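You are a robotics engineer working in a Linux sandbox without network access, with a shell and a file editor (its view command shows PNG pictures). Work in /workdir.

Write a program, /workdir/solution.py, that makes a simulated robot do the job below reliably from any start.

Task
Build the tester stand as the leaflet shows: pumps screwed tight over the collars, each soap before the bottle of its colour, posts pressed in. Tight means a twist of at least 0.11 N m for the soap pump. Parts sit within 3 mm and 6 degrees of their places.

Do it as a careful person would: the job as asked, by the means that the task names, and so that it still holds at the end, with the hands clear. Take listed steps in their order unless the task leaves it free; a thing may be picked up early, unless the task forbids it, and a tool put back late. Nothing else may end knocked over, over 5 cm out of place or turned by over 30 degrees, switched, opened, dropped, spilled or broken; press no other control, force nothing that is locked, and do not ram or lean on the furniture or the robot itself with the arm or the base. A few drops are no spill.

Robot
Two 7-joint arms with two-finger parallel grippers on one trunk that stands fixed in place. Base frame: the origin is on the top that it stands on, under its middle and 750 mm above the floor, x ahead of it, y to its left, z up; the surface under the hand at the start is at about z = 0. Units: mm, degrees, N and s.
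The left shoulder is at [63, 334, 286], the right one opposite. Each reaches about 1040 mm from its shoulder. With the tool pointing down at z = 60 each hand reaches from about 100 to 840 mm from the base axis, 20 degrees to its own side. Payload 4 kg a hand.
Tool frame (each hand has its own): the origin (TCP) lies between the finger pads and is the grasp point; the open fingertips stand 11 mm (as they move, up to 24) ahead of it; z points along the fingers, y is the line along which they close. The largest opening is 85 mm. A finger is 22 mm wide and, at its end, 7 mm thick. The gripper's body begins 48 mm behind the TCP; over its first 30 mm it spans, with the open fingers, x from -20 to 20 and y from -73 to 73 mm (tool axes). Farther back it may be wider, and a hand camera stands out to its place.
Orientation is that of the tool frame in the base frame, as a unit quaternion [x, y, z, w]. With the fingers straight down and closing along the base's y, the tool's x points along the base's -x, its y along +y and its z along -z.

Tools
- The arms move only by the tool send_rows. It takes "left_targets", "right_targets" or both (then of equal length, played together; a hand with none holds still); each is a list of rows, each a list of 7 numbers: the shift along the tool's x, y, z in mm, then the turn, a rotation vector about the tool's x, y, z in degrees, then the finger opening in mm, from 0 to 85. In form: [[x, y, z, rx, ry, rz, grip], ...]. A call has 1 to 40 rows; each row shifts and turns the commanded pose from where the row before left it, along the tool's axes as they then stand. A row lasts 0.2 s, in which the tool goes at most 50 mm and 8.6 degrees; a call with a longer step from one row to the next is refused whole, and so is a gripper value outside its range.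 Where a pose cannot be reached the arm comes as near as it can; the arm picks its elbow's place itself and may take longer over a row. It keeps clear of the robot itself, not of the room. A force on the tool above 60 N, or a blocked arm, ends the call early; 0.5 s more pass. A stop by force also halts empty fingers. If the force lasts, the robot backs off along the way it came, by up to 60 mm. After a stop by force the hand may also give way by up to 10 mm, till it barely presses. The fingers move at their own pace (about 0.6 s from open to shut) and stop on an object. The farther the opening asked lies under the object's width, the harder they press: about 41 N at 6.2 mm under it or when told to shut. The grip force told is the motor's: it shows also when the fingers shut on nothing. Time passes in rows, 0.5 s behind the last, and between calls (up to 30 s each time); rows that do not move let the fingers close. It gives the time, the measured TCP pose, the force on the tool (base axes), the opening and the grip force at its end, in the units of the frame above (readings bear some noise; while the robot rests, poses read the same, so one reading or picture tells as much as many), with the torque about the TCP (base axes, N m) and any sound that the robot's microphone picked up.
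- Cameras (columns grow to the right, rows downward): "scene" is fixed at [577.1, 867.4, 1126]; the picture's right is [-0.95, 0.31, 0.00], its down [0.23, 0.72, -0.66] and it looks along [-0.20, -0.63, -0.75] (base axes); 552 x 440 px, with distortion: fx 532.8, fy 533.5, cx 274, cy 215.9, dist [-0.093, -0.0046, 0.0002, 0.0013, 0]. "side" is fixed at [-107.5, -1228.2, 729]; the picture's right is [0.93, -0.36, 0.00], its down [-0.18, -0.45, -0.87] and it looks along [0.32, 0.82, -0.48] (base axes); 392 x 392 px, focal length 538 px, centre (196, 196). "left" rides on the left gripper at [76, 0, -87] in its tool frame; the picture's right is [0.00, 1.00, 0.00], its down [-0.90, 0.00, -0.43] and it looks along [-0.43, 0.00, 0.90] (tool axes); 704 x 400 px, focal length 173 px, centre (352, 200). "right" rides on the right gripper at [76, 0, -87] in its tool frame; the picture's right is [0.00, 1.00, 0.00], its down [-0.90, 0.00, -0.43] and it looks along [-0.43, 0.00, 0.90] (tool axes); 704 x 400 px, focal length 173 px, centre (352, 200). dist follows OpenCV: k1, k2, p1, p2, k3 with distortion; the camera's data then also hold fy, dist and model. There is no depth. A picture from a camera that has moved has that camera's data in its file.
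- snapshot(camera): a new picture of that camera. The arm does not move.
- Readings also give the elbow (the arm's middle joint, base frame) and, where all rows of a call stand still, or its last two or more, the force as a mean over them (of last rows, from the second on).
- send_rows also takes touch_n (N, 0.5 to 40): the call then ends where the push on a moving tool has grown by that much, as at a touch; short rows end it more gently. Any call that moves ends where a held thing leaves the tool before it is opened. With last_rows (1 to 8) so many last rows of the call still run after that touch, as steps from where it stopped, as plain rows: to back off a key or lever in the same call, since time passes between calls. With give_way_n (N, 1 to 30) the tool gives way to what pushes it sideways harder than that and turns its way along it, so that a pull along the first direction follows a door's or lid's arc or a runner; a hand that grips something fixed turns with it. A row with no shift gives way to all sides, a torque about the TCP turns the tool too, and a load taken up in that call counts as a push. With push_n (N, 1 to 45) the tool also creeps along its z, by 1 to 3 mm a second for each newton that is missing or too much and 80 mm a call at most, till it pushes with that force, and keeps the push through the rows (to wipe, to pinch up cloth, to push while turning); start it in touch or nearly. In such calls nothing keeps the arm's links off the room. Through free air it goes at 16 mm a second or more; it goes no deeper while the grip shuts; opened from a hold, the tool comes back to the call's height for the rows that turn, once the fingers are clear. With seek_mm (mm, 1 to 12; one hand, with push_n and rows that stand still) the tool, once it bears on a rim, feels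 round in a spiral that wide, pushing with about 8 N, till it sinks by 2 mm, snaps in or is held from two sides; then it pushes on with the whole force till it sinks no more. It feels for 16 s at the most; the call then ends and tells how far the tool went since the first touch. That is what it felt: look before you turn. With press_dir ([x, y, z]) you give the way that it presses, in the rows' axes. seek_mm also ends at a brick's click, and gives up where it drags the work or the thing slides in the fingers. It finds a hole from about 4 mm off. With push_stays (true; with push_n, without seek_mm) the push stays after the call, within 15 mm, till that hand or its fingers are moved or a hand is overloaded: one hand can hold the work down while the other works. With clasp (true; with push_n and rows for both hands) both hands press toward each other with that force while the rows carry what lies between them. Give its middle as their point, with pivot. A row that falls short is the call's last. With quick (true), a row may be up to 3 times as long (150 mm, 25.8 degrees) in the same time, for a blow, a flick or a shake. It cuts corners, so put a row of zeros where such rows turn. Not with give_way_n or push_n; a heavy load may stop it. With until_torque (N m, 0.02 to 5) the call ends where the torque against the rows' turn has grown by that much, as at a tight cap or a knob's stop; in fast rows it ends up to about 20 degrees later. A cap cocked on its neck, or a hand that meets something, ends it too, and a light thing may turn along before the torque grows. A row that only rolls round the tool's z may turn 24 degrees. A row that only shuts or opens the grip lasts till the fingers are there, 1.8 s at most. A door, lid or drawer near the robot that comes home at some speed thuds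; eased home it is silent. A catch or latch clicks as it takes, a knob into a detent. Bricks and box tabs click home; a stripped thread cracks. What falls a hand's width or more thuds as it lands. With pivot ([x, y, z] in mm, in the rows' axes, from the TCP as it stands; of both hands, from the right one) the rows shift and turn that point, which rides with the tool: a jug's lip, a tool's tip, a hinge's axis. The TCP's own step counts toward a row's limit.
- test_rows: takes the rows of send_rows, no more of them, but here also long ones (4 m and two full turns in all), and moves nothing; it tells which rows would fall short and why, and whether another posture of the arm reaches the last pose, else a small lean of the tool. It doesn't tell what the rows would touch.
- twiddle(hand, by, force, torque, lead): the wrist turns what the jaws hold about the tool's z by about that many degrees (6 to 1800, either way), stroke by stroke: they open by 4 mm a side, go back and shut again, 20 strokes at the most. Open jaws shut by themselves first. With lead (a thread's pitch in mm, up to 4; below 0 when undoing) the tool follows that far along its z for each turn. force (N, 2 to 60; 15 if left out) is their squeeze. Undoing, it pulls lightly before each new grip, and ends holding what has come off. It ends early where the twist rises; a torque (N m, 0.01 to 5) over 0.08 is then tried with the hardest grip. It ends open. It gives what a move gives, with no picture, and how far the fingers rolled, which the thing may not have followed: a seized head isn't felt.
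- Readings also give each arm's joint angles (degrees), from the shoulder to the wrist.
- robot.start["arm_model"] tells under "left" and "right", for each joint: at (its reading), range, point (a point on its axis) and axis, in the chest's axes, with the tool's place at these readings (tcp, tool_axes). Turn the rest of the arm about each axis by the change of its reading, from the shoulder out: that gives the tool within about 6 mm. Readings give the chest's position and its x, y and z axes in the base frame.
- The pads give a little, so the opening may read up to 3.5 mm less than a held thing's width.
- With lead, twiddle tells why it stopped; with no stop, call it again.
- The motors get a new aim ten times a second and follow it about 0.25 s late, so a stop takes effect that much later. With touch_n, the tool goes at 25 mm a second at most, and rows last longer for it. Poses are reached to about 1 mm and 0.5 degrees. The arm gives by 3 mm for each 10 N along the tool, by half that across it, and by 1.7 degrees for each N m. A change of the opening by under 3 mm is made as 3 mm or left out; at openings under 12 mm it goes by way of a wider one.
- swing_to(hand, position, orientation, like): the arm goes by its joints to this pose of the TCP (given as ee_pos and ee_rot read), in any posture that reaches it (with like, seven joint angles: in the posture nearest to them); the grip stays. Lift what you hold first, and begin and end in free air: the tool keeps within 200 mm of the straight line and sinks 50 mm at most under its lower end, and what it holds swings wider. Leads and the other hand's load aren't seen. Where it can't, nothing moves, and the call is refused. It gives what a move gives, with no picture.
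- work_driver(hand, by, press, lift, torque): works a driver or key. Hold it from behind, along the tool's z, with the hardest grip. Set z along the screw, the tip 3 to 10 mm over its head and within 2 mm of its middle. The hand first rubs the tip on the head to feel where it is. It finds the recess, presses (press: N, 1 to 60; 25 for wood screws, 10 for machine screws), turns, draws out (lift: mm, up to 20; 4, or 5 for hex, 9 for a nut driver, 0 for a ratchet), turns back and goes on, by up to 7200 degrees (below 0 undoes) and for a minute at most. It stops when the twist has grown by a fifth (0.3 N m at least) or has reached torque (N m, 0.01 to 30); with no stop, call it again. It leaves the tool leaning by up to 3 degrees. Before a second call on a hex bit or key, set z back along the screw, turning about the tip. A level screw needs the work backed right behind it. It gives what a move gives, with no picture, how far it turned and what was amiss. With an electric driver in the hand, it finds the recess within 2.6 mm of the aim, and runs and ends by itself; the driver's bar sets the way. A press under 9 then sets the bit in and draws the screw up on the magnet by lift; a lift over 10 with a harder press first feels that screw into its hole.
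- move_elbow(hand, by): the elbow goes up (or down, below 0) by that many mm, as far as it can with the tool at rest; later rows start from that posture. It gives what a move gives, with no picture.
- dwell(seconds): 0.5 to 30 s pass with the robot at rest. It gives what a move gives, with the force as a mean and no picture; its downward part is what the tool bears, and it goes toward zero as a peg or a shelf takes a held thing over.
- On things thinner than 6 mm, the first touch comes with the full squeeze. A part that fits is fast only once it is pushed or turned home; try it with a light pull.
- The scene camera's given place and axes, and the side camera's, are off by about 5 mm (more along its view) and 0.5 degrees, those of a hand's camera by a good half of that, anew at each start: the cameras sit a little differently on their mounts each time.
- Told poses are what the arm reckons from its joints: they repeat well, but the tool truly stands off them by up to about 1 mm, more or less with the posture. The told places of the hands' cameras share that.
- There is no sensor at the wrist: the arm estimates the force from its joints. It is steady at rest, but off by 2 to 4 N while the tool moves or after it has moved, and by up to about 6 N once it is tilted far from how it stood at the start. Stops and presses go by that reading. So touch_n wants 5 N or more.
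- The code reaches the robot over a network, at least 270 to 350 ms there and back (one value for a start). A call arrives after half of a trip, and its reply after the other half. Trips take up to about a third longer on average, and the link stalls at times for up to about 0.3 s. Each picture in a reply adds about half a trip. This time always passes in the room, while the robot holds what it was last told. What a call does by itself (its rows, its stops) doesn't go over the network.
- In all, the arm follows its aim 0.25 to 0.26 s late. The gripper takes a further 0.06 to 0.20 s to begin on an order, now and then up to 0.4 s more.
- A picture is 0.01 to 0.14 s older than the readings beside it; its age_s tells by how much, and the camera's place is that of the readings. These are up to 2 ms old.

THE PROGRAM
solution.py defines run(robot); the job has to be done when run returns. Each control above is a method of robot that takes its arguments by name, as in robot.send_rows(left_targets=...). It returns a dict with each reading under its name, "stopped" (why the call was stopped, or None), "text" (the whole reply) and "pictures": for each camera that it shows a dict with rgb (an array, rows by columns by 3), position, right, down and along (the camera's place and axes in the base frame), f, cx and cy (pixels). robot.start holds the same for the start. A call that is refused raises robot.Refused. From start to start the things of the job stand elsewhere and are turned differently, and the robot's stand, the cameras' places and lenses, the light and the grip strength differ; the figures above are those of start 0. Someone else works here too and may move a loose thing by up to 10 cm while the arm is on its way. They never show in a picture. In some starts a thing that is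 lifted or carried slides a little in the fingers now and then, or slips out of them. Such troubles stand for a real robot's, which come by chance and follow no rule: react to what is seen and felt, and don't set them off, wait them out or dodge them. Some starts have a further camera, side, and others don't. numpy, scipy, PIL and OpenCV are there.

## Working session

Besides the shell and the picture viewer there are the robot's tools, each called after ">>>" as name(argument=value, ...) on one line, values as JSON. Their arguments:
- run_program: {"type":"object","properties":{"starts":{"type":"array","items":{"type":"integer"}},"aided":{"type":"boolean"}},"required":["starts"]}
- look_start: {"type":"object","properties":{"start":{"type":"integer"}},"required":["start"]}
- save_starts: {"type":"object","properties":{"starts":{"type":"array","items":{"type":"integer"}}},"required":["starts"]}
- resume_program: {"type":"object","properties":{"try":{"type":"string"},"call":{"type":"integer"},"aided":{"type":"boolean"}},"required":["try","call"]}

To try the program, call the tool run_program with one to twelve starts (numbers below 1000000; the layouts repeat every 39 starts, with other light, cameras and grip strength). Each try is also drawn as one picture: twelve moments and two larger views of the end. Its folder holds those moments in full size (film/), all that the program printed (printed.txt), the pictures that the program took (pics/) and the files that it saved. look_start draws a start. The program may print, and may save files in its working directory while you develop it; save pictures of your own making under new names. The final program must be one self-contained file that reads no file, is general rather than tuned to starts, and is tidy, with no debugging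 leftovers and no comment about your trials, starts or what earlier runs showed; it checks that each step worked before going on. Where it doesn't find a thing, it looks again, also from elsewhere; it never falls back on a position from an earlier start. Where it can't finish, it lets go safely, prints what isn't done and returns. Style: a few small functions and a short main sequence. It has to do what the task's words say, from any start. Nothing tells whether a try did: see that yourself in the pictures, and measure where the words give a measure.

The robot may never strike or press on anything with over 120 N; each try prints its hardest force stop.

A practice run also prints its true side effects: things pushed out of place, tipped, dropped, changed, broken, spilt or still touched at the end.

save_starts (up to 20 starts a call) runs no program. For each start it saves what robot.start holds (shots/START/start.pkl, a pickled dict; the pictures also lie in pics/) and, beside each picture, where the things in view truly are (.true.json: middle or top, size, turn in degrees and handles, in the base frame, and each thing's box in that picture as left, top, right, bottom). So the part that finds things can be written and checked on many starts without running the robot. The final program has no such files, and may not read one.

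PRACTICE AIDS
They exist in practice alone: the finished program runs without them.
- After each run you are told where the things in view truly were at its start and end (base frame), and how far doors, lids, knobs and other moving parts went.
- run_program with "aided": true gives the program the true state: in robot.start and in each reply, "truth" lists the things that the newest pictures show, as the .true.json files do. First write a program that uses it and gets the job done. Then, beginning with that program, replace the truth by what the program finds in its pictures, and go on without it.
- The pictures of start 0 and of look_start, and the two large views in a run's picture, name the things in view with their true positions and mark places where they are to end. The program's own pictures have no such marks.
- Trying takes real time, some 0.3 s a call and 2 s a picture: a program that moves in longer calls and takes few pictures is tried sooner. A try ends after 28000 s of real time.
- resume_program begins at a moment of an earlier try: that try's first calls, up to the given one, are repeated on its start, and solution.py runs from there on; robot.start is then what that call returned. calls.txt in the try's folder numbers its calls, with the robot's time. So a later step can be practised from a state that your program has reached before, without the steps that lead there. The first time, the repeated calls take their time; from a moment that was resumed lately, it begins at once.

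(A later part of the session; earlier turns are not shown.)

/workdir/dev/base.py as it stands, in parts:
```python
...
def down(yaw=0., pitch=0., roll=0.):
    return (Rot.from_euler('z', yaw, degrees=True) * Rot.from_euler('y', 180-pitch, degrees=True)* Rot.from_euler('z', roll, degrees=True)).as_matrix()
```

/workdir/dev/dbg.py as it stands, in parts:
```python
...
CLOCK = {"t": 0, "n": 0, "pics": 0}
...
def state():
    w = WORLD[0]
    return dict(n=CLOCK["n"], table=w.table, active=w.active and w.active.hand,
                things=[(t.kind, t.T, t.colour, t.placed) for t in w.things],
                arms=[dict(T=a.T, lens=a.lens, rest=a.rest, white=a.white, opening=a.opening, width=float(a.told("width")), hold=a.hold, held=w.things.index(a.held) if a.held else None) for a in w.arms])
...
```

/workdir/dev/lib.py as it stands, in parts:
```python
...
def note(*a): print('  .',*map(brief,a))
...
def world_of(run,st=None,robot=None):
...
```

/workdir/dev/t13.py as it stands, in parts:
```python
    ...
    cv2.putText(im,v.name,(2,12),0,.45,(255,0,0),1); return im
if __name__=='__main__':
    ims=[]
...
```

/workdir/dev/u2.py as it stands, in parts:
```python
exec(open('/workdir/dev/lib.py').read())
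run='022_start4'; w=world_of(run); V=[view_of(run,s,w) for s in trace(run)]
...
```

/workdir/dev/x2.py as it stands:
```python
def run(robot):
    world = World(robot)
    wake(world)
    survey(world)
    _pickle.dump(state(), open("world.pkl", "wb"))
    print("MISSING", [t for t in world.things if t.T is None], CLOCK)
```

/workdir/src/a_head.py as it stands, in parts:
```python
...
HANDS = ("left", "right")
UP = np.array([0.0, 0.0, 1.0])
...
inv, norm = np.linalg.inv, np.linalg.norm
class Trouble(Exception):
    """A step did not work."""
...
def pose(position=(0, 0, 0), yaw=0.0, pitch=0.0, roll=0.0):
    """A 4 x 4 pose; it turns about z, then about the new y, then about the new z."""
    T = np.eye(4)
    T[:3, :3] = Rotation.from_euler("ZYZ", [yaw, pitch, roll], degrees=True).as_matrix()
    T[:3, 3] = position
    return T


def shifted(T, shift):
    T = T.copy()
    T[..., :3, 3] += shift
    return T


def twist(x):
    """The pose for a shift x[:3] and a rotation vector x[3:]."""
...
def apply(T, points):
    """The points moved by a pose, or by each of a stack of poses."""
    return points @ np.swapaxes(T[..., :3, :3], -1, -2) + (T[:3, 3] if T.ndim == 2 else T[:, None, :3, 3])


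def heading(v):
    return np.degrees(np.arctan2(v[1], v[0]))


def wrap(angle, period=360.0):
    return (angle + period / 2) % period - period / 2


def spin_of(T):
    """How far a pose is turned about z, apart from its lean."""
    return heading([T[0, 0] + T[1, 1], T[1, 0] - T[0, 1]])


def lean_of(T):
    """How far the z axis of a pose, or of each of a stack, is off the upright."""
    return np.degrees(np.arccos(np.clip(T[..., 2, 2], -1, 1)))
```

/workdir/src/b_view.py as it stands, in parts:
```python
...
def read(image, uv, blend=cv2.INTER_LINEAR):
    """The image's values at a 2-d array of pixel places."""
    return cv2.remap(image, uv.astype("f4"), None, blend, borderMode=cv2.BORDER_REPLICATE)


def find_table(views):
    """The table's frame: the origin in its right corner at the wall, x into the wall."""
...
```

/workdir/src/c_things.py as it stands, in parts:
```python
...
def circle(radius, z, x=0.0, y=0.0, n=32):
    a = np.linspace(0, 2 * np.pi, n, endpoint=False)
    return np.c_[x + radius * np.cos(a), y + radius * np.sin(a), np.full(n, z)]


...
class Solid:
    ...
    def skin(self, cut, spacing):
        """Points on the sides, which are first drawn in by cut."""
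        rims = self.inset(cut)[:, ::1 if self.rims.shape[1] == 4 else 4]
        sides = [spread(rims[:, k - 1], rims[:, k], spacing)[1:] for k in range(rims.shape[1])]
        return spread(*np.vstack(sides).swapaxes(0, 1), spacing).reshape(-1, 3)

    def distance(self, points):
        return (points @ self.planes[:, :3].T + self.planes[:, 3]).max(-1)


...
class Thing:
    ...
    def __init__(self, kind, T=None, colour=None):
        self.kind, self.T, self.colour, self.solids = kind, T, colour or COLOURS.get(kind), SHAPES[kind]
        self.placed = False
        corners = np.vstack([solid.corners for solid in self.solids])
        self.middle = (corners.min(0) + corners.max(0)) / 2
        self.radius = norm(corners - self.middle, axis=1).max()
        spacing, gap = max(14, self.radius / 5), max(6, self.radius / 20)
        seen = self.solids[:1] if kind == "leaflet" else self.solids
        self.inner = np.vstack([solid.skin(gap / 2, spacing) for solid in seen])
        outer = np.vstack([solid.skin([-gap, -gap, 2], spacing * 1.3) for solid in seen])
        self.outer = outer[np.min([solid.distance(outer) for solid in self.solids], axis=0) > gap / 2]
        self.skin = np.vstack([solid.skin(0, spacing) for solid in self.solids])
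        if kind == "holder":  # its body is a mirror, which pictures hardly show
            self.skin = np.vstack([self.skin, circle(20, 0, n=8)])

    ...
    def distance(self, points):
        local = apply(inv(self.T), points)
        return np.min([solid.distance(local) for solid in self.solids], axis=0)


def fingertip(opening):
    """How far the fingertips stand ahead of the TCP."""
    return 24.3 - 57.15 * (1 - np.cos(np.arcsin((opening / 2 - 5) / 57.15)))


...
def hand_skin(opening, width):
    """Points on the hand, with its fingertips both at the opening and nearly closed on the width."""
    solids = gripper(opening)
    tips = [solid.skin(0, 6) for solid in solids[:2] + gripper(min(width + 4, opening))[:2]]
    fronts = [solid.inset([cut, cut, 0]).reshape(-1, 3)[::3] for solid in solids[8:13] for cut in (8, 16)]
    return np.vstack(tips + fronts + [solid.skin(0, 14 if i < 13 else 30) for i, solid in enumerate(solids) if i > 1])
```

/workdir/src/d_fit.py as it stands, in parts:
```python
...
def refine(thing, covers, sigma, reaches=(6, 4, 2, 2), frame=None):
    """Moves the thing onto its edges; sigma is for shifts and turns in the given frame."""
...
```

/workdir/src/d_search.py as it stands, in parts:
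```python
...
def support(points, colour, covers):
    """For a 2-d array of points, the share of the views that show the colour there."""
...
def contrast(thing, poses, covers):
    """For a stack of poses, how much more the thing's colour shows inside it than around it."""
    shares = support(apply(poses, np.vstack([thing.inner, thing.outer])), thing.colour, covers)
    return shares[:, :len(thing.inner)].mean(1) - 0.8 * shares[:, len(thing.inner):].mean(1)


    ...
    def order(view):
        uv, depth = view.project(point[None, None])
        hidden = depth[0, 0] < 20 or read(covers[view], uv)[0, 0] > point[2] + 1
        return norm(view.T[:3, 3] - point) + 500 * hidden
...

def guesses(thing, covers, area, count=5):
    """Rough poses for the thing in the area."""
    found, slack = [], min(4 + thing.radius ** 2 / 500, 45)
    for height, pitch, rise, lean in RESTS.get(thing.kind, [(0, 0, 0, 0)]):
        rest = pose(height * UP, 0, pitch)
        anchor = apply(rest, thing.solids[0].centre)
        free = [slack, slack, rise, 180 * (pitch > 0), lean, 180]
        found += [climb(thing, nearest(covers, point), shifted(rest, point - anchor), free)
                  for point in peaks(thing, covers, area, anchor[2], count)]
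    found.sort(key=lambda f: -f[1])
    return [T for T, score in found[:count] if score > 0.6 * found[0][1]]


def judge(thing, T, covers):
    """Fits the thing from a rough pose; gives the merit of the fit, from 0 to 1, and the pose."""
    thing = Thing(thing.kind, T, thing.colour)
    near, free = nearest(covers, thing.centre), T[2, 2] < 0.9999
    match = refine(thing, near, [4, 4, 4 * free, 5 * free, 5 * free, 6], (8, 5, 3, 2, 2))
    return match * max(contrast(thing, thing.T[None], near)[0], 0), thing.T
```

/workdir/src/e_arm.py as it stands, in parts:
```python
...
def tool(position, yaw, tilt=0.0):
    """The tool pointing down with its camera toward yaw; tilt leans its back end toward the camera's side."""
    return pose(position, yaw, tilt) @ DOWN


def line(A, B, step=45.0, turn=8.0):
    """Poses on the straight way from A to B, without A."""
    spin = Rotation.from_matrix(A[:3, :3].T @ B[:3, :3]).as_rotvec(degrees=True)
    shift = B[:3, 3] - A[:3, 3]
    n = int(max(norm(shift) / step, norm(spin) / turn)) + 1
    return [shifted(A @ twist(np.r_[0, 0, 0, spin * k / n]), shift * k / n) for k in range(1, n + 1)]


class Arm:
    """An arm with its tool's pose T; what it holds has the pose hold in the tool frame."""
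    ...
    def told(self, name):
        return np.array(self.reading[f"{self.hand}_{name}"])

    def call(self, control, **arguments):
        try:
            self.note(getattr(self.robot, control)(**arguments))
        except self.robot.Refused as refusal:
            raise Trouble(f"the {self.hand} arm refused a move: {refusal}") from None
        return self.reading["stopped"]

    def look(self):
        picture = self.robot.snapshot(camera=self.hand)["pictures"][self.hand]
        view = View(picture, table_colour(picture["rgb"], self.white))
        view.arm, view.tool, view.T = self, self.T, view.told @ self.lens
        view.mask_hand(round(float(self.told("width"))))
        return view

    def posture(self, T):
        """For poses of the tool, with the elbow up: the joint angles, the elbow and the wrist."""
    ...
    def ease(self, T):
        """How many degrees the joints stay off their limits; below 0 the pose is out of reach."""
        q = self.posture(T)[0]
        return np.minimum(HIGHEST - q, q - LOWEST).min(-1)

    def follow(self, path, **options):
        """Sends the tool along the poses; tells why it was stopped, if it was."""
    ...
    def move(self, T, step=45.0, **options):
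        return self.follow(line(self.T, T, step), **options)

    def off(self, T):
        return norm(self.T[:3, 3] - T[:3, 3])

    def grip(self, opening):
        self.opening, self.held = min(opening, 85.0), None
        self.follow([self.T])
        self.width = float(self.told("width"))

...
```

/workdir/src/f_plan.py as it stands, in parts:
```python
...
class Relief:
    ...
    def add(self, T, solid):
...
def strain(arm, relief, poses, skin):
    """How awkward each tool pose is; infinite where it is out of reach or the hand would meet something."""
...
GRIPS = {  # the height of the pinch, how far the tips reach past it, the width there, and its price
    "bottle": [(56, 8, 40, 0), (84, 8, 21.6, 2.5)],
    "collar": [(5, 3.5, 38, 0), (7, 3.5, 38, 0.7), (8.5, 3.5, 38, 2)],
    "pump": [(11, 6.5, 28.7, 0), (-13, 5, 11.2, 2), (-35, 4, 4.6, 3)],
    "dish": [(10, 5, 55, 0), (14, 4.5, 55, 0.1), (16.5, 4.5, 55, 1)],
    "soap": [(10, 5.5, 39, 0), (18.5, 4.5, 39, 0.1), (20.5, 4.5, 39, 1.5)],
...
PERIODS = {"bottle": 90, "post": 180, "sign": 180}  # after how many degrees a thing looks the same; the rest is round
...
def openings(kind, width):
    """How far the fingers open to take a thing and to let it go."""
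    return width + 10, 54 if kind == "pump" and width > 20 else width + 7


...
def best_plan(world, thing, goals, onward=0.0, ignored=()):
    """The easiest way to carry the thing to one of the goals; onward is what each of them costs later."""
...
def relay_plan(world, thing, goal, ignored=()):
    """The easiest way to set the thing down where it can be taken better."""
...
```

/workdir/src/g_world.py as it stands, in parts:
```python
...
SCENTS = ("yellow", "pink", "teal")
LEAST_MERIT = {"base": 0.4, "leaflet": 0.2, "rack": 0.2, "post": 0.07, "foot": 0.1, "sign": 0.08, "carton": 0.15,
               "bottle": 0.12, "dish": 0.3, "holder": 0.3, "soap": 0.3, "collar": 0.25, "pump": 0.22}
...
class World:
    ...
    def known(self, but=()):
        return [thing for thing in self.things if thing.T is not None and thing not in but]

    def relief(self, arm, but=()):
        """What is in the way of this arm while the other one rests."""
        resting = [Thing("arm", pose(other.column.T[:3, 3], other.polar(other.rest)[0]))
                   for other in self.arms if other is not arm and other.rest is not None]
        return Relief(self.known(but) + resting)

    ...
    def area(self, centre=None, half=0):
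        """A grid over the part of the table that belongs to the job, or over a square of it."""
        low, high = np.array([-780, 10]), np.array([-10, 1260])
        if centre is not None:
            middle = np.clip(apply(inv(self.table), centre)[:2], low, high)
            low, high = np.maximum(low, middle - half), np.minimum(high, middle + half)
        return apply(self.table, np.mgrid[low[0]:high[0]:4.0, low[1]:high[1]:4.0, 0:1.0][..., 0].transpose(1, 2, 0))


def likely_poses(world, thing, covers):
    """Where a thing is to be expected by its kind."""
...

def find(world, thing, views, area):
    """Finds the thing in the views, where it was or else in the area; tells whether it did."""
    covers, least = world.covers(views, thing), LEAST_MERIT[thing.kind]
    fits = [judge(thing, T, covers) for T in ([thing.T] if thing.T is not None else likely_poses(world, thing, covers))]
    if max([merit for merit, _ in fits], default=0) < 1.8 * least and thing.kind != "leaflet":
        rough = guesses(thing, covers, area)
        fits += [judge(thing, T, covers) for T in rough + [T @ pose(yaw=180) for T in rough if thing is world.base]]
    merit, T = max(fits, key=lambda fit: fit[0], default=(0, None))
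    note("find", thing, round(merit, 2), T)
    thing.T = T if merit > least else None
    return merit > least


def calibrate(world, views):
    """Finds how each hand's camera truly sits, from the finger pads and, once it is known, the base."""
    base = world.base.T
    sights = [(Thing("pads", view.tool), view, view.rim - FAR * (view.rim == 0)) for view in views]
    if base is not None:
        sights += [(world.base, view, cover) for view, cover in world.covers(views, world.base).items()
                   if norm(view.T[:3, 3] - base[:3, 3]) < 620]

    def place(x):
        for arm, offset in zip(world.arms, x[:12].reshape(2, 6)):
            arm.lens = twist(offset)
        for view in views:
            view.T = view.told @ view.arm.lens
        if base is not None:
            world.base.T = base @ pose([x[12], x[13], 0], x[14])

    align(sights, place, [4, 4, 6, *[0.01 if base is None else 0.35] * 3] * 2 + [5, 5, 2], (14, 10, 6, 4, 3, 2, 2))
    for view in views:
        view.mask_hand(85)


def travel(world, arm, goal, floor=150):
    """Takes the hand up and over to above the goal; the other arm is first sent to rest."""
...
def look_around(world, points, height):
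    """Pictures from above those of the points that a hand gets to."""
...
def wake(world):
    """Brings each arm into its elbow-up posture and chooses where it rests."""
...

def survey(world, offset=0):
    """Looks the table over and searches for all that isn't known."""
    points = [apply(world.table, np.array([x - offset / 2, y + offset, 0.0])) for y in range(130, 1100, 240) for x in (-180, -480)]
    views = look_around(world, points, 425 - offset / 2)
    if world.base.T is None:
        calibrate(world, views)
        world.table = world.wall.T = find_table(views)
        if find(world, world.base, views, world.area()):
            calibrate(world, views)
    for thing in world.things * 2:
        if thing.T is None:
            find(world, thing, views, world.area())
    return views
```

View /workdir/view/a.png

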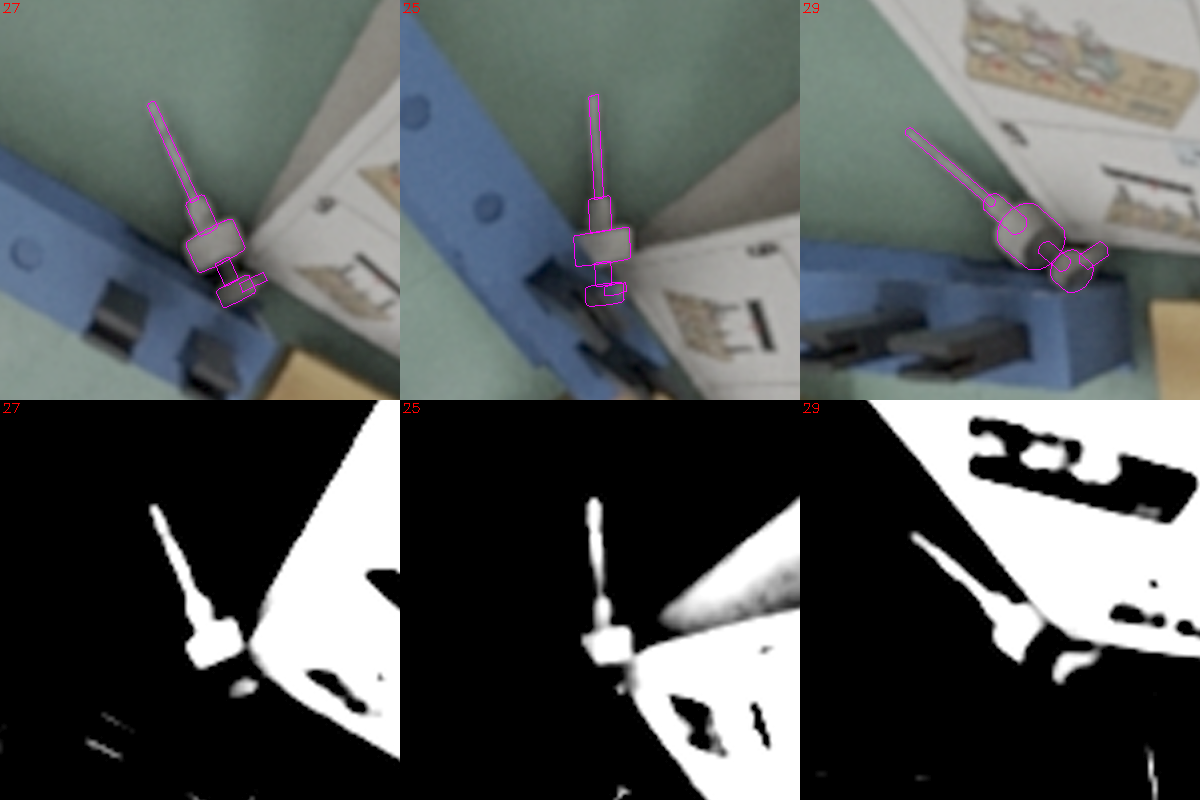

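```bash
cd /workdir; python3 - <<'E'
p='src/d_search.py'; s=open(p).read()
s=s.replace("def guesses(thing, covers, area, count=5):","def guesses(thing, covers, area, count=8):")
s=s.replace("if score > 0.6 * found[0][1]]","if score > 0.5 * found[0][1]]")
open(p,'w').write(s)

p='src/c_things.py'; s=open(p).read()
s=s.replace("        self.placed = False\n","        self.placed, self.last = False, None\n")
open(p,'w').write(s)

p='src/g_world.py'; s=open(p).read()
a=s.index("def find(world"); b=s.index("def calibrate")
s=s[:a]+'''def find(world, thing, views, area):
    """Finds the thing in the views, where it was or else in the area; tells whether it did."""
    covers, least = world.covers(views, thing), LEAST_MERIT[thing.kind]
    fits = [judge(thing, T, covers) for T in ([thing.T] if thing.T is not None else likely_poses(world, thing, covers))]
    if max([merit for merit, _ in fits], default=0) < min(1.8 * least, 0.45) and thing.kind != "leaflet":
        rough = guesses(thing, covers, area)
        fits += [judge(thing, T, covers) for T in rough + [T @ pose(yaw=180) for T in rough if thing is world.base]]
    merit, T = max(fits, key=lambda fit: fit[0], default=(0, None))
    note("find", thing, merit, T, "moved", norm(T[:3, 3] - thing.T[:3, 3]) if T is not None and thing.T is not None else None, len(fits))
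    thing.last = thing.last if thing.T is None else thing.centre
    thing.T = T if merit > least else None
    return merit > least


'''+s[b:]
s=s.replace('''    def relief(self, arm, but=()):''','''    def loose(self):
        return [thing for thing in self.things if thing.kind in GRIPS and not thing.placed]

    def relief(self, arm, but=()):''')
s=s.replace("low, high = np.array([-780, 10]), np.array([-10, 1260])","low, high = np.array([-760, 10]), np.array([-10, 1230])")
a=s.index("def survey(world")
s=s[:a]+'''def survey(world, distances=(180, 480), first=130, height=425):
    """Looks the table over in rows at these distances from the wall and searches for all that isn't known."""
    points = [apply(world.table, np.array([-x, y, 0.0])) for y in range(first, 1200, 240) for x in distances]
    views = look_around(world, points, height)
    if world.base.T is None:
        calibrate(world, views)
        world.table = world.wall.T = find_table(views)
        if find(world, world.base, views, world.area()):
            calibrate(world, views)
    for thing in world.things + world.loose():
        if thing.T is None:
            find(world, thing, views, world.area())


def review(world, point):
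    """Looks from several sides at the surroundings of a point and finds the loose things there anew."""
    views = look_around(world, point + np.vstack([circle(120, 0, n=4), [0, 0, 0]]), 320)
    near = [thing for thing in world.loose() if thing.T is None or norm((thing.centre - point)[:2]) < 160]
    for thing in sorted(near, key=lambda thing: thing.T is None) + near:
        find(world, thing, views, world.area(point, 260))


def search(world, things):
    """Searches till the things are known: first where they were last, then all over the table."""
    for thing in things:
        if thing.T is None and thing.last is not None:
            review(world, thing.last)
    for rows in [((180, 480), 130, 425), ((80, 330, 580), 60, 370), ((220, 420, 640), 180, 330)]:
        if any(thing.T is None for thing in things):
            survey(world, *rows)
'''
open(p,'w').write(s)
E
cat > src/h_job.py <<'E'


# ---------------------------------------------------------------- picking and placing

DEPTHS = {"bottle": 24, "collar": 22, "pump": 77, "dish": 8, "soap": 13, "holder": 24, "post": 26, "sign": 14}
PUSHES = {"post": 28, "pump": 0, "sign": 8}


def track(world, view, host):
    """Follows the base with all that is placed on it, and the part that takes the next one."""
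    base, before = world.base, world.base.T
    if not find(world, base, [view], world.area(base.centre, 150)):
        base.T = before
    for thing in world.things:
        if thing.placed:
            thing.T = base.T @ inv(before) @ thing.T
    if host is not base:
        refine(host, world.covers([view], host), [0.5, 0.5, 0, 0, 0, 0], (3, 2, 2))


def hover(world, thing, choose):
    """Brings a hand just over the thing, looking on the way down; gives the plan that choose makes for it."""
    views, plan = [], choose()
    for rise in (130, 50, 50, 50, 50, 50):
        if plan.cost == np.inf:
            break
        plan.arm.opening, before = 85.0, thing.centre
        travel(world, plan.arm, plan.pick, plan.pick[2, 3] + rise)
        view = plan.arm.look()
        if not find(world, thing, [view], world.area(before, 150)):
            raise Trouble(f"the {thing} is not where it was")
        views = views + [view] if norm(thing.centre - before) < 10 else [view]
        thing.T = judge(thing, thing.T, world.covers(views, thing))[1]
        plan = choose()
        note("plan", thing, thing.T, plan.cost, plan.arm and plan.arm.hand, plan.pick, plan.put, plan.width)
        if len(views) > 1 and plan.cost < np.inf and plan.arm is view.arm:
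            if norm((plan.pick - view.tool)[:2, 3]) < 15 and norm((plan.pick - view.tool)[:3, :3]) < 0.4:
                return plan
    raise Trouble(f"no hand gets at the {thing}")


def squared(kind, hold):
    """How a thing sits in the hand once the pads have centred it."""
    upright = pose(hold[:3, 3] * [1, 0, 1], 0, heading(hold[[2, 0], 2]))
    spin = spin_of(inv(upright) @ hold)
    return upright @ pose(yaw=90 * round(spin / 90) if kind in PERIODS else spin)


def descend(arm, T, step, touch):
    """Lines the tool up over the pose and lowers it there, or till it touches; tells how far it stayed short."""
    above = shifted(T, UP * (arm.T[2, 3] - T[2, 3]))
    arm.follow(line(arm.T, above, 10, 4) + line(above, T, step), touch_n=touch)
    return arm.T[2, 3] - T[2, 3]


def take(world, thing, choose):
    """Grasps the thing and lifts it clear."""
    plan = hover(world, thing, choose)
    arm = plan.arm
    arm.grip(openings(thing.kind, plan.width)[0])
    if descend(arm, plan.pick, 5, 8) > 2.5:
        raise Trouble(f"the fingers met something on their way to the {thing}")
    arm.grip(0)
    if not max(plan.width - 4, 1.5) < arm.width < plan.width + 2.5:
        raise Trouble(f"the fingers did not get hold of the {thing}")
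    arm.held, arm.hold = thing, squared(thing.kind, inv(arm.T) @ thing.T)
    rise = 100 if thing.kind == "post" else 45
    if arm.follow(line(arm.T, shifted(arm.T, 10 * UP), 3) + [shifted(arm.T, 10 * k * UP) for k in range(2, rise // 10 + 2)]):
        raise Trouble(f"the {thing} does not come up")
    if thing.kind == "pump":
        check_hold(world, arm, arm.look())
    return plan


def check_hold(world, arm, view):
    """Sees how the held thing sits in the fingers."""
    thing, covers = arm.held, world.covers([view], arm.held)
    pads = arm.T @ pose([0, 0, fingertip(arm.width) - 6])
    match = refine(thing, covers, [3, 0.7, 3, 1, 5, 1], (10, 6, 4, 2, 2), pads)
    hold = inv(arm.T) @ thing.T
    slid = norm(apply(hold, thing.skin) - apply(arm.hold, thing.skin), axis=1).max()
    change = inv(pads) @ thing.T @ inv(arm.hold) @ inv(arm.T) @ pads
    note("hold", thing, match, "slid", slid, change[:3, 3], Rotation.from_matrix(change[:3, :3]).as_rotvec(degrees=True))
    if thing.kind == "pump" or slid > 3:
        arm.hold = hold
    thing.T = arm.T @ arm.hold


def aim(arm, goal, near):
    """The tool's pose next to near that has the held thing at the goal."""
    spin, period = spin_of(inv(goal) @ near @ arm.hold), PERIODS.get(arm.held.kind)
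    return goal @ pose(yaw=period * round(spin / period) if period else spin) @ inv(arm.hold)


def press(arm, force, **options):
    """Pushes straight down."""
    arm.follow([arm.T] * 5, push_n=force, press_dir=(-arm.T[2, :3]).tolist(), **options)


def insert(world, arm, near, host, place):
    """Lowers the held thing into its place on the host and pushes it home."""
    kind = arm.held.kind
    travel(world, arm, near, near[2, 3] + DEPTHS[kind] + 30)
    for attempt in range(4):
        for rise in ((8,) if attempt else (None, 8)):
            if rise:
                above = shifted(aim(arm, host.T @ place, near), UP * (DEPTHS[kind] + rise))
                arm.move(shifted(arm.T, UP * max(above[2, 3] - arm.T[2, 3], 0)), 5) if attempt else None
                descend(arm, above, 5, 8)
            view = arm.look()
            track(world, view, host)
            check_hold(world, arm, view)
        T = aim(arm, host.T @ place, near)
        descend(arm, shifted(T, -3 * UP), 3, 6)
        if PUSHES.get(kind, 10):
            press(arm, PUSHES.get(kind, 10))
        note("short", arm.T[2, 3] - T[2, 3], (arm.T - T)[:2, 3])
        if arm.T[2, 3] - T[2, 3] < (7 if kind == "pump" else 2.5):
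            return
    raise Trouble(f"the {arm.held} does not go into its place")


def release(arm, rise=60):
    """Opens the fingers and lifts them off."""
    arm.grip(openings(arm.held.kind, round(arm.width))[1] if arm.held else max(arm.opening, arm.told("width") + 8))
    arm.follow(line(arm.T, shifted(arm.T, rise * UP), 12))


def lay_down(world, arm, plan):
    """Leaves the held thing on a free spot of the table."""
    thing = arm.held
    travel(world, arm, plan.put, plan.put[2, 3] + 40)
    check_hold(world, arm, arm.look())
    descend(arm, shifted(aim(arm, plan.goal, plan.put), -6 * UP), 4, 6)
    release(arm)
    find(world, thing, [arm.look()], world.area(thing.centre, 100))


def set_aside(world, thing, goal):
    plan = take(world, thing, lambda: relay_plan(world, thing, goal))
    lay_down(world, plan.arm, plan)


def misplacement(thing, goal):
    """By how many mm and degrees a thing is off its goal."""
    error = inv(goal) @ thing.T
    spin = abs(wrap(spin_of(error), PERIODS.get(thing.kind, 1e-6)))
    return norm(apply(error, thing.middle * UP) - thing.middle * UP), max(lean_of(error), spin)


def sits(world, thing, goal, views):
    """Tells whether the views show the thing at its goal."""
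    covers, expected = world.covers(views, thing), thing.T
    match = refine(thing, covers, [2, 2, 2, 3, 3, 3], (6, 4, 2, 2))
    merit = match * contrast(thing, thing.T[None], covers)[0]
    shift, turn = misplacement(thing, goal)
    note("sits", thing, match, merit, shift, turn, (inv(goal) @ thing.T)[:3, 3])
    if merit < 0.4 * LEAST_MERIT[thing.kind] or shift > 5 or turn > 6:
        return False
    spin, period = spin_of(inv(goal) @ expected), PERIODS.get(thing.kind, 1e-6)
    thing.T = goal @ pose(yaw=period * round(spin / period))
    return True


# ---------------------------------------------------------------- screwing a pump on

THREAD, PITCH, TWIST = 727.0, 3.0, 0.18


def sight_pump(world, arm, pump, bottle):
    """Looks at the pump on its bottle; tells where the nozzle points, in the base's frame."""
    view = arm.look()
    track(world, view, bottle)
    covers, height = world.covers([view], pump), pump.T[2, 3] - bottle.T[2, 3]
    poses = np.array([bottle.T @ pose(height * UP, yaw) for yaw in range(0, 360, 6)])
    nozzle = support(apply(poses, pump.solids[3].skin(1.5, 3)), "white", covers).mean(1)
    pump.T = poses[gaussian_filter1d(nozzle, 1.5, mode="wrap").argmax()]
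    match = refine(pump, covers, [1, 1, 0, 0, 0, 5], (4, 3, 2, 2), pose(pump.T[:3, 3]))
    note("pump", match, nozzle.max(), np.median(nozzle), inv(bottle.T) @ pump.T, "nozzle", spin_of(inv(world.base.T) @ pump.T))
    if match < 0.3:
        raise Trouble("the pump is not on its bottle")
    return spin_of(inv(world.base.T) @ pump.T)


def stroke_plan(world, pump, by):
    """The arm and grasp for the longest stroke toward this turn of the pump, and how long it is."""
    best, steps = [], np.sign(by) * np.arange(0, 181, 10)
    for arm in world.arms:
        relief = world.relief(arm, [pump])
        for yaw in np.add.outer([0, 180], [0, -15, 15, -30, 30]).ravel():
            poses = np.array([pump.T @ tool((4.5 + fingertip(28.7)) * UP, yaw + step) for step in steps])
            cost = strain(arm, relief, poses, hand_skin(46, 28.7))
            spin = arm.posture(poses)[0][:, 6]
            free = np.cumprod((cost < np.inf) & (np.abs(spin - spin[0]) < 200)).sum()
            length = min(10 * (free - 1), abs(by))
            best.append((cost[0] - length / 30 + abs(wrap(yaw, 180)) / 60 + 2 * (arm is not world.active), arm, poses[0], length))
    cost, arm, T, length = min(best, key=lambda option: option[0])
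    if cost == np.inf or length <= 0:
        raise Trouble("no hand can turn the pump")
    return arm, T, np.sign(by) * length


def grasp_cap(world, pump, bottle, wanted):
    """Puts open fingers round the pump's cap for a stroke; wanted gives the turn that is due for a nozzle heading."""
    arm, T, by = stroke_plan(world, pump, wanted(spin_of(inv(world.base.T) @ pump.T)))
    for _ in range(3):
        arm.opening = 60.0
        travel(world, arm, T, T[2, 3] + 50)
        seen = arm
        arm, T, by = stroke_plan(world, pump, wanted(sight_pump(world, arm, pump, bottle)))
        if arm is seen and norm((T - arm.T)[:3, :3]) < 0.6:
            break
    else:
        raise Trouble("no hand gets at the pump's cap")
    arm.grip(44)
    if descend(arm, T, 5, 8) > 2.5:
        raise Trouble("the fingers met something on their way to the pump's cap")
    return arm, by


def point_nozzle(world, pump, bottle):
    """Turns the loose pump so that its nozzle will face the front once the thread has run out."""
    def wanted(nozzle):
        return wrap(THREAD - 90 - nozzle)

    for _ in range(3):
        arm, by = grasp_cap(world, pump, bottle, wanted)
        arm.grip(0)
        if not 25 < arm.width < 31:
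            raise Trouble("the fingers did not get hold of the pump's cap")
        arm.held, arm.hold, start = pump, inv(arm.T) @ pump.T, arm.T
        lifted = shifted(start, 9 * UP)
        arm.follow(line(start, lifted, 3) + [lifted @ pose(yaw=-turn) for turn in np.linspace(0, by, 25)])
        descend(arm, shifted(arm.T, -18 * UP), 2, 6)
        note("set", inv(world.base.T) @ pump.T)
        release(arm, 50)
        if abs(wanted(spin_of(inv(world.base.T) @ pump.T))) < 4:
            return


def screw(world, pump, bottle):
    """Screws the pump down, stroke by stroke, till the wrist feels it tight."""
    point_nozzle(world, pump, bottle)
    turned_so_far = 0
    for _ in range(12):
        arm, by = grasp_cap(world, pump, bottle, lambda nozzle: -180)
        start = arm.T
        stopped = arm.call("twiddle", hand=arm.hand, by=float(-by), force=15, torque=TWIST, lead=PITCH)
        rolled = abs(arm.reading["fingers rolled"])
        pump.T = shifted(pump.T, -UP * PITCH * rolled / 360) @ pose(yaw=-rolled)
        turned_so_far += rolled
        note("stroke", by, rolled, turned_so_far, stopped)
        arm.opening = float(arm.told("width"))
        arm.follow(line(arm.T, shifted(arm.T, 50 * UP), 12))
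        if stopped and "torque" in stopped:
            sight_pump(world, arm, pump, bottle)
            return
    raise Trouble("the pump does not get tight")


# ---------------------------------------------------------------- the job

class Step:
    """A part's place, given in the frame of the base; on is the step whose part carries it."""

    def __init__(self, kind, position, colour=None, on=None):
        self.kind, self.place, self.colour, self.on, self.thing = kind, pose(position), colour, on, None

    def __repr__(self):
        return f"{self.colour or ''} {self.kind} at {self.place[:2, 3].astype(int).tolist()}".strip()


def leaflet_steps():
    lanes = list(zip((-106, -34, 38), SCENTS))
    bottles = [Step("bottle", [x, 19, 12], colour) for x, colour in lanes]
    collars = [Step("collar", [x, 19, 82], on=bottle) for (x, _), bottle in zip(lanes, bottles)]
    pumps = [Step("pump", [x, 19, 98.5], on=collar) for (x, _), collar in zip(lanes, collars)]
    dishes = [Step("dish", [x, -62.6, 12]) for x, _ in lanes]
    soaps = [Step("soap", [x, -62.6, 17], colour, dish) for (x, colour), dish in zip(lanes, dishes)]
    posts = [Step("post", [x, 79, 10]) for x in (-100, 100)]
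    return bottles + collars + pumps + dishes + soaps + [Step("holder", [112, 19, 12])] + posts + [Step("sign", [0, 79, 136], on=posts[1])]


def goal_of(world, steps, thing):
    step = next(step for step in steps if step.kind == thing.kind and not step.thing and step.colour in (None, thing.colour))
    return world.base.T @ step.place


def obstacle(world, thing, goal, stuck):
    """A loose thing that leans on this one or, if that is stuck, keeps the hand off it."""
    near = sorted((other for other in world.loose() if other.T is not None and other is not thing),
                  key=lambda other: thing.distance(apply(other.T, other.skin)).min())[:3]
    for count, other in enumerate(near, 1):
        if other.kind == "pump" != thing.kind and thing.distance(apply(other.T, other.skin)).min() < 4:
            return other
        if stuck and min(best_plan(world, thing, [goal], 0, near[:count]).cost, relay_plan(world, thing, goal, near[:count]).cost) < np.inf:
            return other
    return None


def advance(world, steps, step):
    """Makes one move toward the step: its part goes into its place, or else something is first set aside."""
    parts = [thing for thing in world.loose() if thing.kind == step.kind and step.colour in (None, thing.colour)]
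    if all(thing.T is None for thing in parts):
        search(world, parts[:1])
    goal = world.base.T @ step.place
    costs = {thing: best_plan(world, thing, [goal]).cost for thing in parts if thing.T is not None}
    if not costs:
        raise Trouble(f"the {parts[0]} is nowhere to be seen")
    thing = min(costs, key=costs.get)
    detour = relay_plan(world, thing, goal).cost if costs[thing] > 5 else np.inf
    note("STEP", step, thing.T, list(costs.values()), detour)
    other = obstacle(world, thing, goal, min(costs[thing], detour) == np.inf)
    if other or detour < costs[thing]:
        return set_aside(world, other or thing, goal_of(world, steps, other or thing))
    plan = take(world, thing, lambda: best_plan(world, thing, [goal]))
    bottle = {"collar": step.on, "pump": step.on and step.on.on}.get(step.kind)
    host = bottle.thing if bottle else world.base
    place = inv(world.base.T @ bottle.place) if bottle else inv(world.base.T)
    place = pose(yaw=-spin_of(inv(world.base.T) @ host.T)) @ place @ world.base.T @ step.place
    insert(world, plan.arm, plan.put, host, place)
    release(plan.arm)
    if thing.kind == "pump":
        thing.T = host.T @ place @ pose(3 * UP, spin_of(inv(host.T @ place) @ thing.T))
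        screw(world, thing, host)
    else:
        view = plan.arm.look()
        track(world, view, host)
        if not sits(world, thing, host.T @ place, [view]):
            raise Trouble(f"the {thing} does not sit right")
    thing.placed, step.thing = True, thing


def recover(world):
    """Frees the working hand after trouble; what it still holds goes onto the table."""
    arm = world.active
    if arm.held:
        arm.move(shifted(arm.T, UP * (DEPTHS[arm.held.kind] + 20)), 8)
    release(arm)


def build(world, steps):
    for step in steps:
        for _ in range(6):
            if step.thing or step.on and not step.on.thing:
                break
            try:
                advance(world, steps, step)
            except Trouble as trouble:
                print(f"{step}: {trouble}")
                note("TROUBLE", step, trouble)
                recover(world)


def run(robot):
    world, steps = World(robot), leaflet_steps()
    wake(world)
    search(world, [world.base] + world.loose())
    _pickle.dump(state(), open("world.pkl", "wb"))
    build(world, steps)
    travel(world, world.active, world.active.rest)
    print("not done:", [step for step in steps if not step.thing], CLOCK, _time.process_time())
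E
grep -n "twiddle" -A3 runs/016_start0/printed.txt | head -20 | cut -c1-260; grep -h "twiddle" runs/016_start0/*.py runs/013_start0/*.py 2>/dev/null | head; ls runs/016_start0
```

```text
        R.reading=robot.twiddle(hand='right',by=by,force=15,torque=0.18,lead=3); R.T=R.measured; print(by,f'{heading(R.measured[:,0]):.1f}',R.T[2,3].round(1),R.reading['stopped'],R.reading['fingers rolled'],R.reading['strokes'],R.reading['time_s']); snap(R)
calls.txt
film
film.png
pics
printed.txt
solution.py
```

```bash
cd /workdir; python3 - <<'E'
p='src/h_job.py'; s=open(p).read()
s=s.replace("def insert(world, arm, near, host, place):","def insert(world, arm, near, step):")
s=s.replace("its place on the host and pushes","the step's place and pushes")
s=s.replace("aim(arm, host.T @ place, near)","aim(arm, step.goal(), near)")
s=s.replace("            track(world, view, host)\n            check_hold","            track(world, view, step.host)\n            check_hold")
s=s.replace("    if host is not base:\n        refine(host","    if host:\n        refine(host")
s=s.replace('''    spin, period = spin_of(inv(goal) @ expected), PERIODS.get(thing.kind, 1e-6)
    thing.T = goal @ pose(yaw=period * round(spin / period))
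''','''    thing.T = goal
''')
s=s.replace("    covers, expected = world.covers(views, thing), thing.T\n","    covers = world.covers(views, thing)\n")
a=s.index("class Step:"); b=s.index("def obstacle(")
s=s[:a]+'''class Step:
    """A part's place in the frame of the base; needs are the steps whose parts carry it."""

    def __init__(self, base, kind, position, colour=None, needs=()):
        self.base, self.kind, self.place, self.colour, self.needs = base, kind, pose(position), colour, needs
        self.thing = None

    def __repr__(self):
        return f"{self.colour or ''} {self.kind} at {self.place[:2, 3].astype(int).tolist()}".strip()

    def takes(self, thing):
        return not self.thing and thing.kind == self.kind and self.colour in (None, thing.colour)

    @property
    def host(self):
        """The part on whose axis this one sits, if there is one."""
        return self.needs[0].thing if self.needs and self.kind != "sign" else None

    def goal(self):
        T = self.base.T @ self.place
        return shifted(T, (self.host.T - T)[:3, 3] * [1, 1, 0]) if self.host else T


def leaflet_steps(base):
    """The steps in the leaflet's order. Seen from the front, the base's x points to the right and its y to the back."""
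    lanes = (-106, -34, 38)
    bottles = [Step(base, "bottle", [x, 19, 12], colour) for x, colour in zip(lanes, SCENTS)]
    collars = [Step(base, "collar", [x, 19, 82], None, [bottle]) for x, bottle in zip(lanes, bottles)]
    pumps = [Step(base, "pump", [x, 19, 98.5], None, needs) for x, *needs in zip(lanes, bottles, collars)]
    dishes = [Step(base, "dish", [x, -62.6, 12]) for x in lanes]
    soaps = [Step(base, "soap", [x, -62.6, 17], colour, [dish]) for x, colour, dish in zip(lanes, SCENTS, dishes)]
    posts = [Step(base, "post", [x, 79, 10]) for x in (-100, 100)]
    holder, sign = Step(base, "holder", [112, 19, 12]), Step(base, "sign", [0, 79, 136], None, posts)
    return [*bottles, *collars, *pumps, *dishes, *soaps, holder, *posts, sign]


'''+s[b:]
a=s.index("def advance("); b=s.index("def recover(")
s=s[:a]+'''def advance(world, steps, step):
    """Makes one move toward the step: its part goes into its place, or else something is first set aside."""
    parts = [thing for thing in world.loose() if step.takes(thing)]
    if all(thing.T is None for thing in parts):
        search(world, parts[:1])
    goal = step.goal()
    costs = {thing: best_plan(world, thing, [goal]).cost for thing in parts if thing.T is not None}
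    if not costs:
        raise Trouble(f"the {parts[0]} is nowhere to be seen")
    thing = min(costs, key=costs.get)
    detour = relay_plan(world, thing, goal).cost if costs[thing] > 5 else np.inf
    note("STEP", step, thing.T, np.array(list(costs.values())), detour)
    other = obstacle(world, thing, goal, min(costs[thing], detour) == np.inf)
    if other:
        return set_aside(world, other, next(later for later in steps if later.takes(other)).goal())
    if detour < costs[thing]:
        return set_aside(world, thing, goal)
    plan = take(world, thing, lambda: best_plan(world, thing, [goal]))
    insert(world, plan.arm, plan.put, step)
    release(plan.arm)
    if thing.kind == "pump":
        thing.T = step.goal() @ pose(3 * UP, spin_of(inv(step.goal()) @ thing.T))
        screw(world, thing, step.host)
    else:
        view = plan.arm.look()
        track(world, view, step.host)
        if not sits(world, thing, step.goal(), [view]):
            raise Trouble(f"the {thing} does not sit right")
    thing.placed, step.thing = True, thing


'''+s[b:]
s=s.replace("if step.thing or step.on and not step.on.thing:","if step.thing or not all(need.thing for need in step.needs):")
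s=s.replace("    world, steps = World(robot), leaflet_steps()\n","    world = World(robot)\n    steps = leaflet_steps(world.base)\n")
open(p,'w').write(s)
E
cat > dev/fake.py <<'E'
# kinematic dry run of the job on a surveyed world: no pictures, no contact
exec(open('/workdir/dev/lib.py').read())
class Refused(Exception): pass
class Fake(Stub):
    Refused=Refused
    def __init__(s,n):
        super().__init__(n); s.T={}; s.w={h:85. for h in HANDS}; s.t=0; s.turned=0; s.calls=0
    def reply(s,**k):
        r=dict(stopped=None,time_s=s.t); s.calls+=1
        for a in s.world.arms:
            h=a.hand; T=s.T[h]; r[h+'_ee_pos']=T[:3,3]; r[h+'_ee_rot']=Rotation.from_matrix(T[:3,:3]).as_quat(); r[h+'_width']=s.w[h]; r[h+'_elbow']=a.posture(T)[1]
        r.update(k); return r
    def send_rows(s,left_targets=None,right_targets=None,touch_n=None,**k):
        h='left' if left_targets else 'right'; arm=s.world.arms[HANDS.index(h)]
        for row in left_targets or right_targets:
            assert norm(row[:3])<=50 and norm(row[3:6])<=8.6 and 0<=row[6]<=85,row
            s.T[h]=s.T[h]@twist(row[:6]); s.t+=max(.2,norm(row[:3])/25 if touch_n else 0)
            if arm.ease(s.T[h])<-5: print('   out of reach',arm.posture(s.T[h])[0])
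        s.w[h]=row[6] or s.grip; s.t+=.9
        return s.reply()
    def twiddle(s,hand,by,**k):
        by=min(by,727-s.turned); s.turned+=by; s.T[hand]=s.T[hand]@pose(yaw=by); s.w[hand]=44.; s.t+=6; done=s.turned>=727
        if done: s.turned=0
        return s.reply(**{'fingers rolled':by,'stopped':'the twist at the wrist rose to the torque asked for' if done else None})
V=namedtuple('V','arm tool')
Arm.look=lambda a:V(a,a.T)
World.covers=lambda *a:{}
def find(world,thing,views,area): return thing.T is not None
def judge(thing,T,covers): return 1,T
def track(*a): pass
def check_hold(*a): pass
def search(*a): pass
def sits(world,thing,goal,views): thing.T=goal; return True
def sight_pump(world,arm,pump,bottle): robot.grip=28.7; return spin_of(inv(world.base.T)@pump.T)
_hover=hover
def hover(*a):
    plan=_hover(*a); robot.grip=plan.width; return plan
VERB=os.environ.get('V')
def note(*a):
    if a[0] in('TROUBLE','STEP') and (VERB or a[0]=='TROUBLE' or min(a[3])>3) or VERB and a[0] in VERB.split(','): print('  .',*map(brief,a))
def dry(run):
    global robot
    robot=Fake(int(run.split('start')[1])); w=world_of(run,robot=robot); robot.world=w; w.active=w.arms[0]
    for a in w.arms: robot.T[a.hand]=a.T=a.rest
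    steps=leaflet_steps(w.base); t=time.process_time(); build(w,steps)
    print(run,'not done',[s for s in steps if not s.thing],'cpu',round(time.process_time()-t),'robot',round(robot.t),'calls',robot.calls,flush=True)
if __name__=='__main__':
    for run in sys.argv[1:]: dry(run)
E
V=plan,stroke python3 dev/fake.py 022_start4 2>&1 | cut -c1-220 | tail -90
```

```text
  . STEP yellow bottle at [-106, 19] [600.1 358.7 0.0 yaw -151.4 lean 0.0] [0.] inf
Traceback (most recent call last):
  File "/workdir/dev/fake.py", line 48, in <module>
    for run in sys.argv[1:]: dry(run)
                             ~~~^^^^^
  File "/workdir/dev/fake.py", line 45, in dry
    steps=leaflet_steps(w.base); t=time.process_time(); build(w,steps)
                                                        ~~~~~^^^^^^^^^
  File "/workdir/src/h_job.py", line 355, in build
    advance(world, steps, step)
    ~~~~~~~^^^^^^^^^^^^^^^^^^^^
  File "/workdir/src/h_job.py", line 327, in advance
    plan = take(world, thing, lambda: best_plan(world, thing, [goal]))
  File "/workdir/src/h_job.py", line 58, in take
    plan = hover(world, thing, choose)
  File "/workdir/dev/fake.py", line 37, in hover
    plan=_hover(*a); robot.grip=plan.width; return plan
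  File "/workdir/src/h_job.py", line 28, in hover
    travel(world, plan.arm, plan.pick, plan.pick[2, 3] + rise)
    ~~~~~~^^^^^^^^^^^^^^^^^^^^^^^^^^^^^^^^^^^^^^^^^^^^^^^^^^^^
  File "/workdir/src/g_world.py", line 100, in travel
    arm.raise_elbow()
    ~~~~~~~~~~~~~~~^^
  File "/workdir/src/e_arm.py", line 114, in raise_elbow
    self.call("move_elbow", hand=self.hand, by=float(sag))
    ~~~~~~~~~^^^^^^^^^^^^^^^^^^^^^^^^^^^^^^^^^^^^^^^^^^^^^
  File "/workdir/src/e_arm.py", line 48, in call
    self.note(getattr(self.robot, control)(**arguments))
              ~~~~~~~^^^^^^^^^^^^^^^^^^^^^
AttributeError: 'Fake' object has no attribute 'move_elbow'
```

```bash
cd /workdir; sed -i 's/^    def twiddle/    def move_elbow(s,**k): return s.reply()\n    def twiddle/' dev/fake.py; V=stroke python3 dev/fake.py 022_start4 2>&1 | cut -c1-200 | tail -70
```

```text
post at [-100, 79]: there is no way for the left arm
  . TROUBLE post at [-100, 79] there is no way for the left arm
   out of reach [ -0.9  12.5   0.    0.    0.  167.5 -89.1]
   out of reach [ -0.9  12.4   0.    0.    0.  167.6 -89.1]
   out of reach [ -0.9  12.3   0.    0.    0.  167.7 -89.1]
   out of reach [ -0.9  12.3   0.    0.    0.  167.7 -89.1]
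   out of reach [ -0.9  12.2   0.    0.    0.  167.8 -89.1]
   out of reach [ -0.9  12.1   0.    0.    0.  167.9 -89.1]
   out of reach [ -0.9  12.1   0.    0.    0.  167.9 -89.1]
  . STEP post at [100, 79] [541.3 179.6 4.0 yaw 48.6 lean 0.0] [0.4 0.4] inf
post at [100, 79]: there is no way for the left arm
  . TROUBLE post at [100, 79] there is no way for the left arm
   out of reach [ -0.9  12.1   0.    0.    0.  167.9 -89.1]
   out of reach [ -0.9  12.    0.    0.    0.  168.  -89.1]
   out of reach [ -0.9  12.    0.    0.    0.  168.  -89.1]
   out of reach [ -0.9  11.9   0.    0.    0.  168.1 -89.1]
   out of reach [ -0.9  11.8   0.    0.    0.  168.2 -89.1]
   out of reach [ -0.9  11.8   0.    0.    0.  168.2 -89.1]
   out of reach [ -0.9  11.7   0.    0.    0.  168.3 -89.1]
  . STEP post at [100, 79] [541.3 179.6 4.0 yaw 48.6 lean 0.0] [0.4 0.4] inf
post at [100, 79]: there is no way for the left arm
  . TROUBLE post at [100, 79] there is no way for the left arm
   out of reach [ -0.9  11.7   0.    0.    0.  168.3 -89.1]
   out of reach [ -0.9  11.7   0.    0.    0.  168.3 -89.1]
   out of reach [ -0.9  11.6   0.    0.    0.  168.4 -89.1]
   out of reach [ -0.9  11.6   0.    0.    0.  168.4 -89.1]
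   out of reach [ -0.9  11.5   0.    0.    0.  168.5 -89.1]
   out of reach [ -0.9  11.4   0.    0.    0.  168.6 -89.1]
   out of reach [ -0.9  11.4   0.    0.    0.  168.6 -89.1]
  . STEP post at [100, 79] [541.3 179.6 4.0 yaw 48.6 lean 0.0] [0.4 0.4] inf
post at [100, 79]: there is no way for the left arm
  . TROUBLE post at [100, 79] there is no way for the left arm
   out of reach [ -0.9  11.4   0.    0.    0.  168.6 -89.1]
   out of reach [ -0.9  11.3   0.    0.    0.  168.7 -89.1]
   out of reach [ -0.9  11.3   0.    0.    0.  168.7 -89.1]
   out of reach [ -0.9  11.2   0.    0.    0.  168.8 -89.1]
   out of reach [ -0.9  11.2   0.    0.    0.  168.8 -89.1]
   out of reach [ -0.9  11.1   0.    0.    0.  168.9 -89.1]
   out of reach [ -0.9  11.1   0.    0.    0.  168.9 -89.1]
  . STEP post at [100, 79] [541.3 179.6 4.0 yaw 48.6 lean 0.0] [0.4 0.4] inf
post at [100, 79]: there is no way for the left arm
  . TROUBLE post at [100, 79] there is no way for the left arm
   out of reach [ -0.9  11.1   0.    0.    0.  168.9 -89.1]
   out of reach [ -0.9  11.    0.    0.    0.  169.  -89.1]
   out of reach [ -0.9  11.    0.    0.    0.  169.  -89.1]
   out of reach [ -0.9  10.9   0.    0.    0.  169.1 -89.1]
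   out of reach [ -0.9  10.9   0.    0.    0.  169.1 -89.1]
   out of reach [ -0.9  10.8   0.    0.    0.  169.2 -89.1]
   out of reach [ -0.9  10.8   0.    0.    0.  169.2 -89.1]
  . STEP post at [100, 79] [541.3 179.6 4.0 yaw 48.6 lean 0.0] [0.4 0.4] inf
post at [100, 79]: there is no way for the left arm
  . TROUBLE post at [100, 79] there is no way for the left arm
   out of reach [ -0.9  10.8   0.    0.    0.  169.2 -89.1]
   out of reach [ -0.9  10.7   0.    0.    0.  169.3 -89.1]
   out of reach [ -0.9  10.7   0.    0.    0.  169.3 -89.1]
   out of reach [ -0.9  10.6   0.    0.    0.  169.4 -89.1]
   out of reach [ -0.9  10.6   0.    0.    0.  169.4 -89.1]
   out of reach [ -0.9  10.5   0.    0.    0.  169.5 -89.1]
   out of reach [ -0.9  10.5   0.    0.    0.  169.5 -89.1]
  . STEP post at [100, 79] [541.3 179.6 4.0 yaw 48.6 lean 0.0] [0.4 0.4] inf
post at [100, 79]: there is no way for the left arm
  . TROUBLE post at [100, 79] there is no way for the left arm
   out of reach [ -0.9  10.5   0.    0.    0.  169.5 -89.1]
   out of reach [ -0.9  10.4   0.    0.    0.  169.6 -89.1]
   out of reach [ -0.9  10.4   0.    0.    0.  169.6 -89.1]
   out of reach [ -0.9  10.3   0.    0.    0.  169.7 -89.1]
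   out of reach [ -0.9  10.3   0.    0.    0.  169.7 -89.1]
   out of reach [ -0.9  10.3   0.    0.    0.  169.7 -89.1]
   out of reach [ -0.9  10.2   0.    0.    0.  169.8 -89.1]
022_start4 not done [pump at [-106, 19], pump at [-34, 19], pump at [38, 19], dish at [-106, -62], dish at [-34, -62], dish at [38, -62], yellow soap at [-106, -62], pink soap at [-34, -62], teal soap
```

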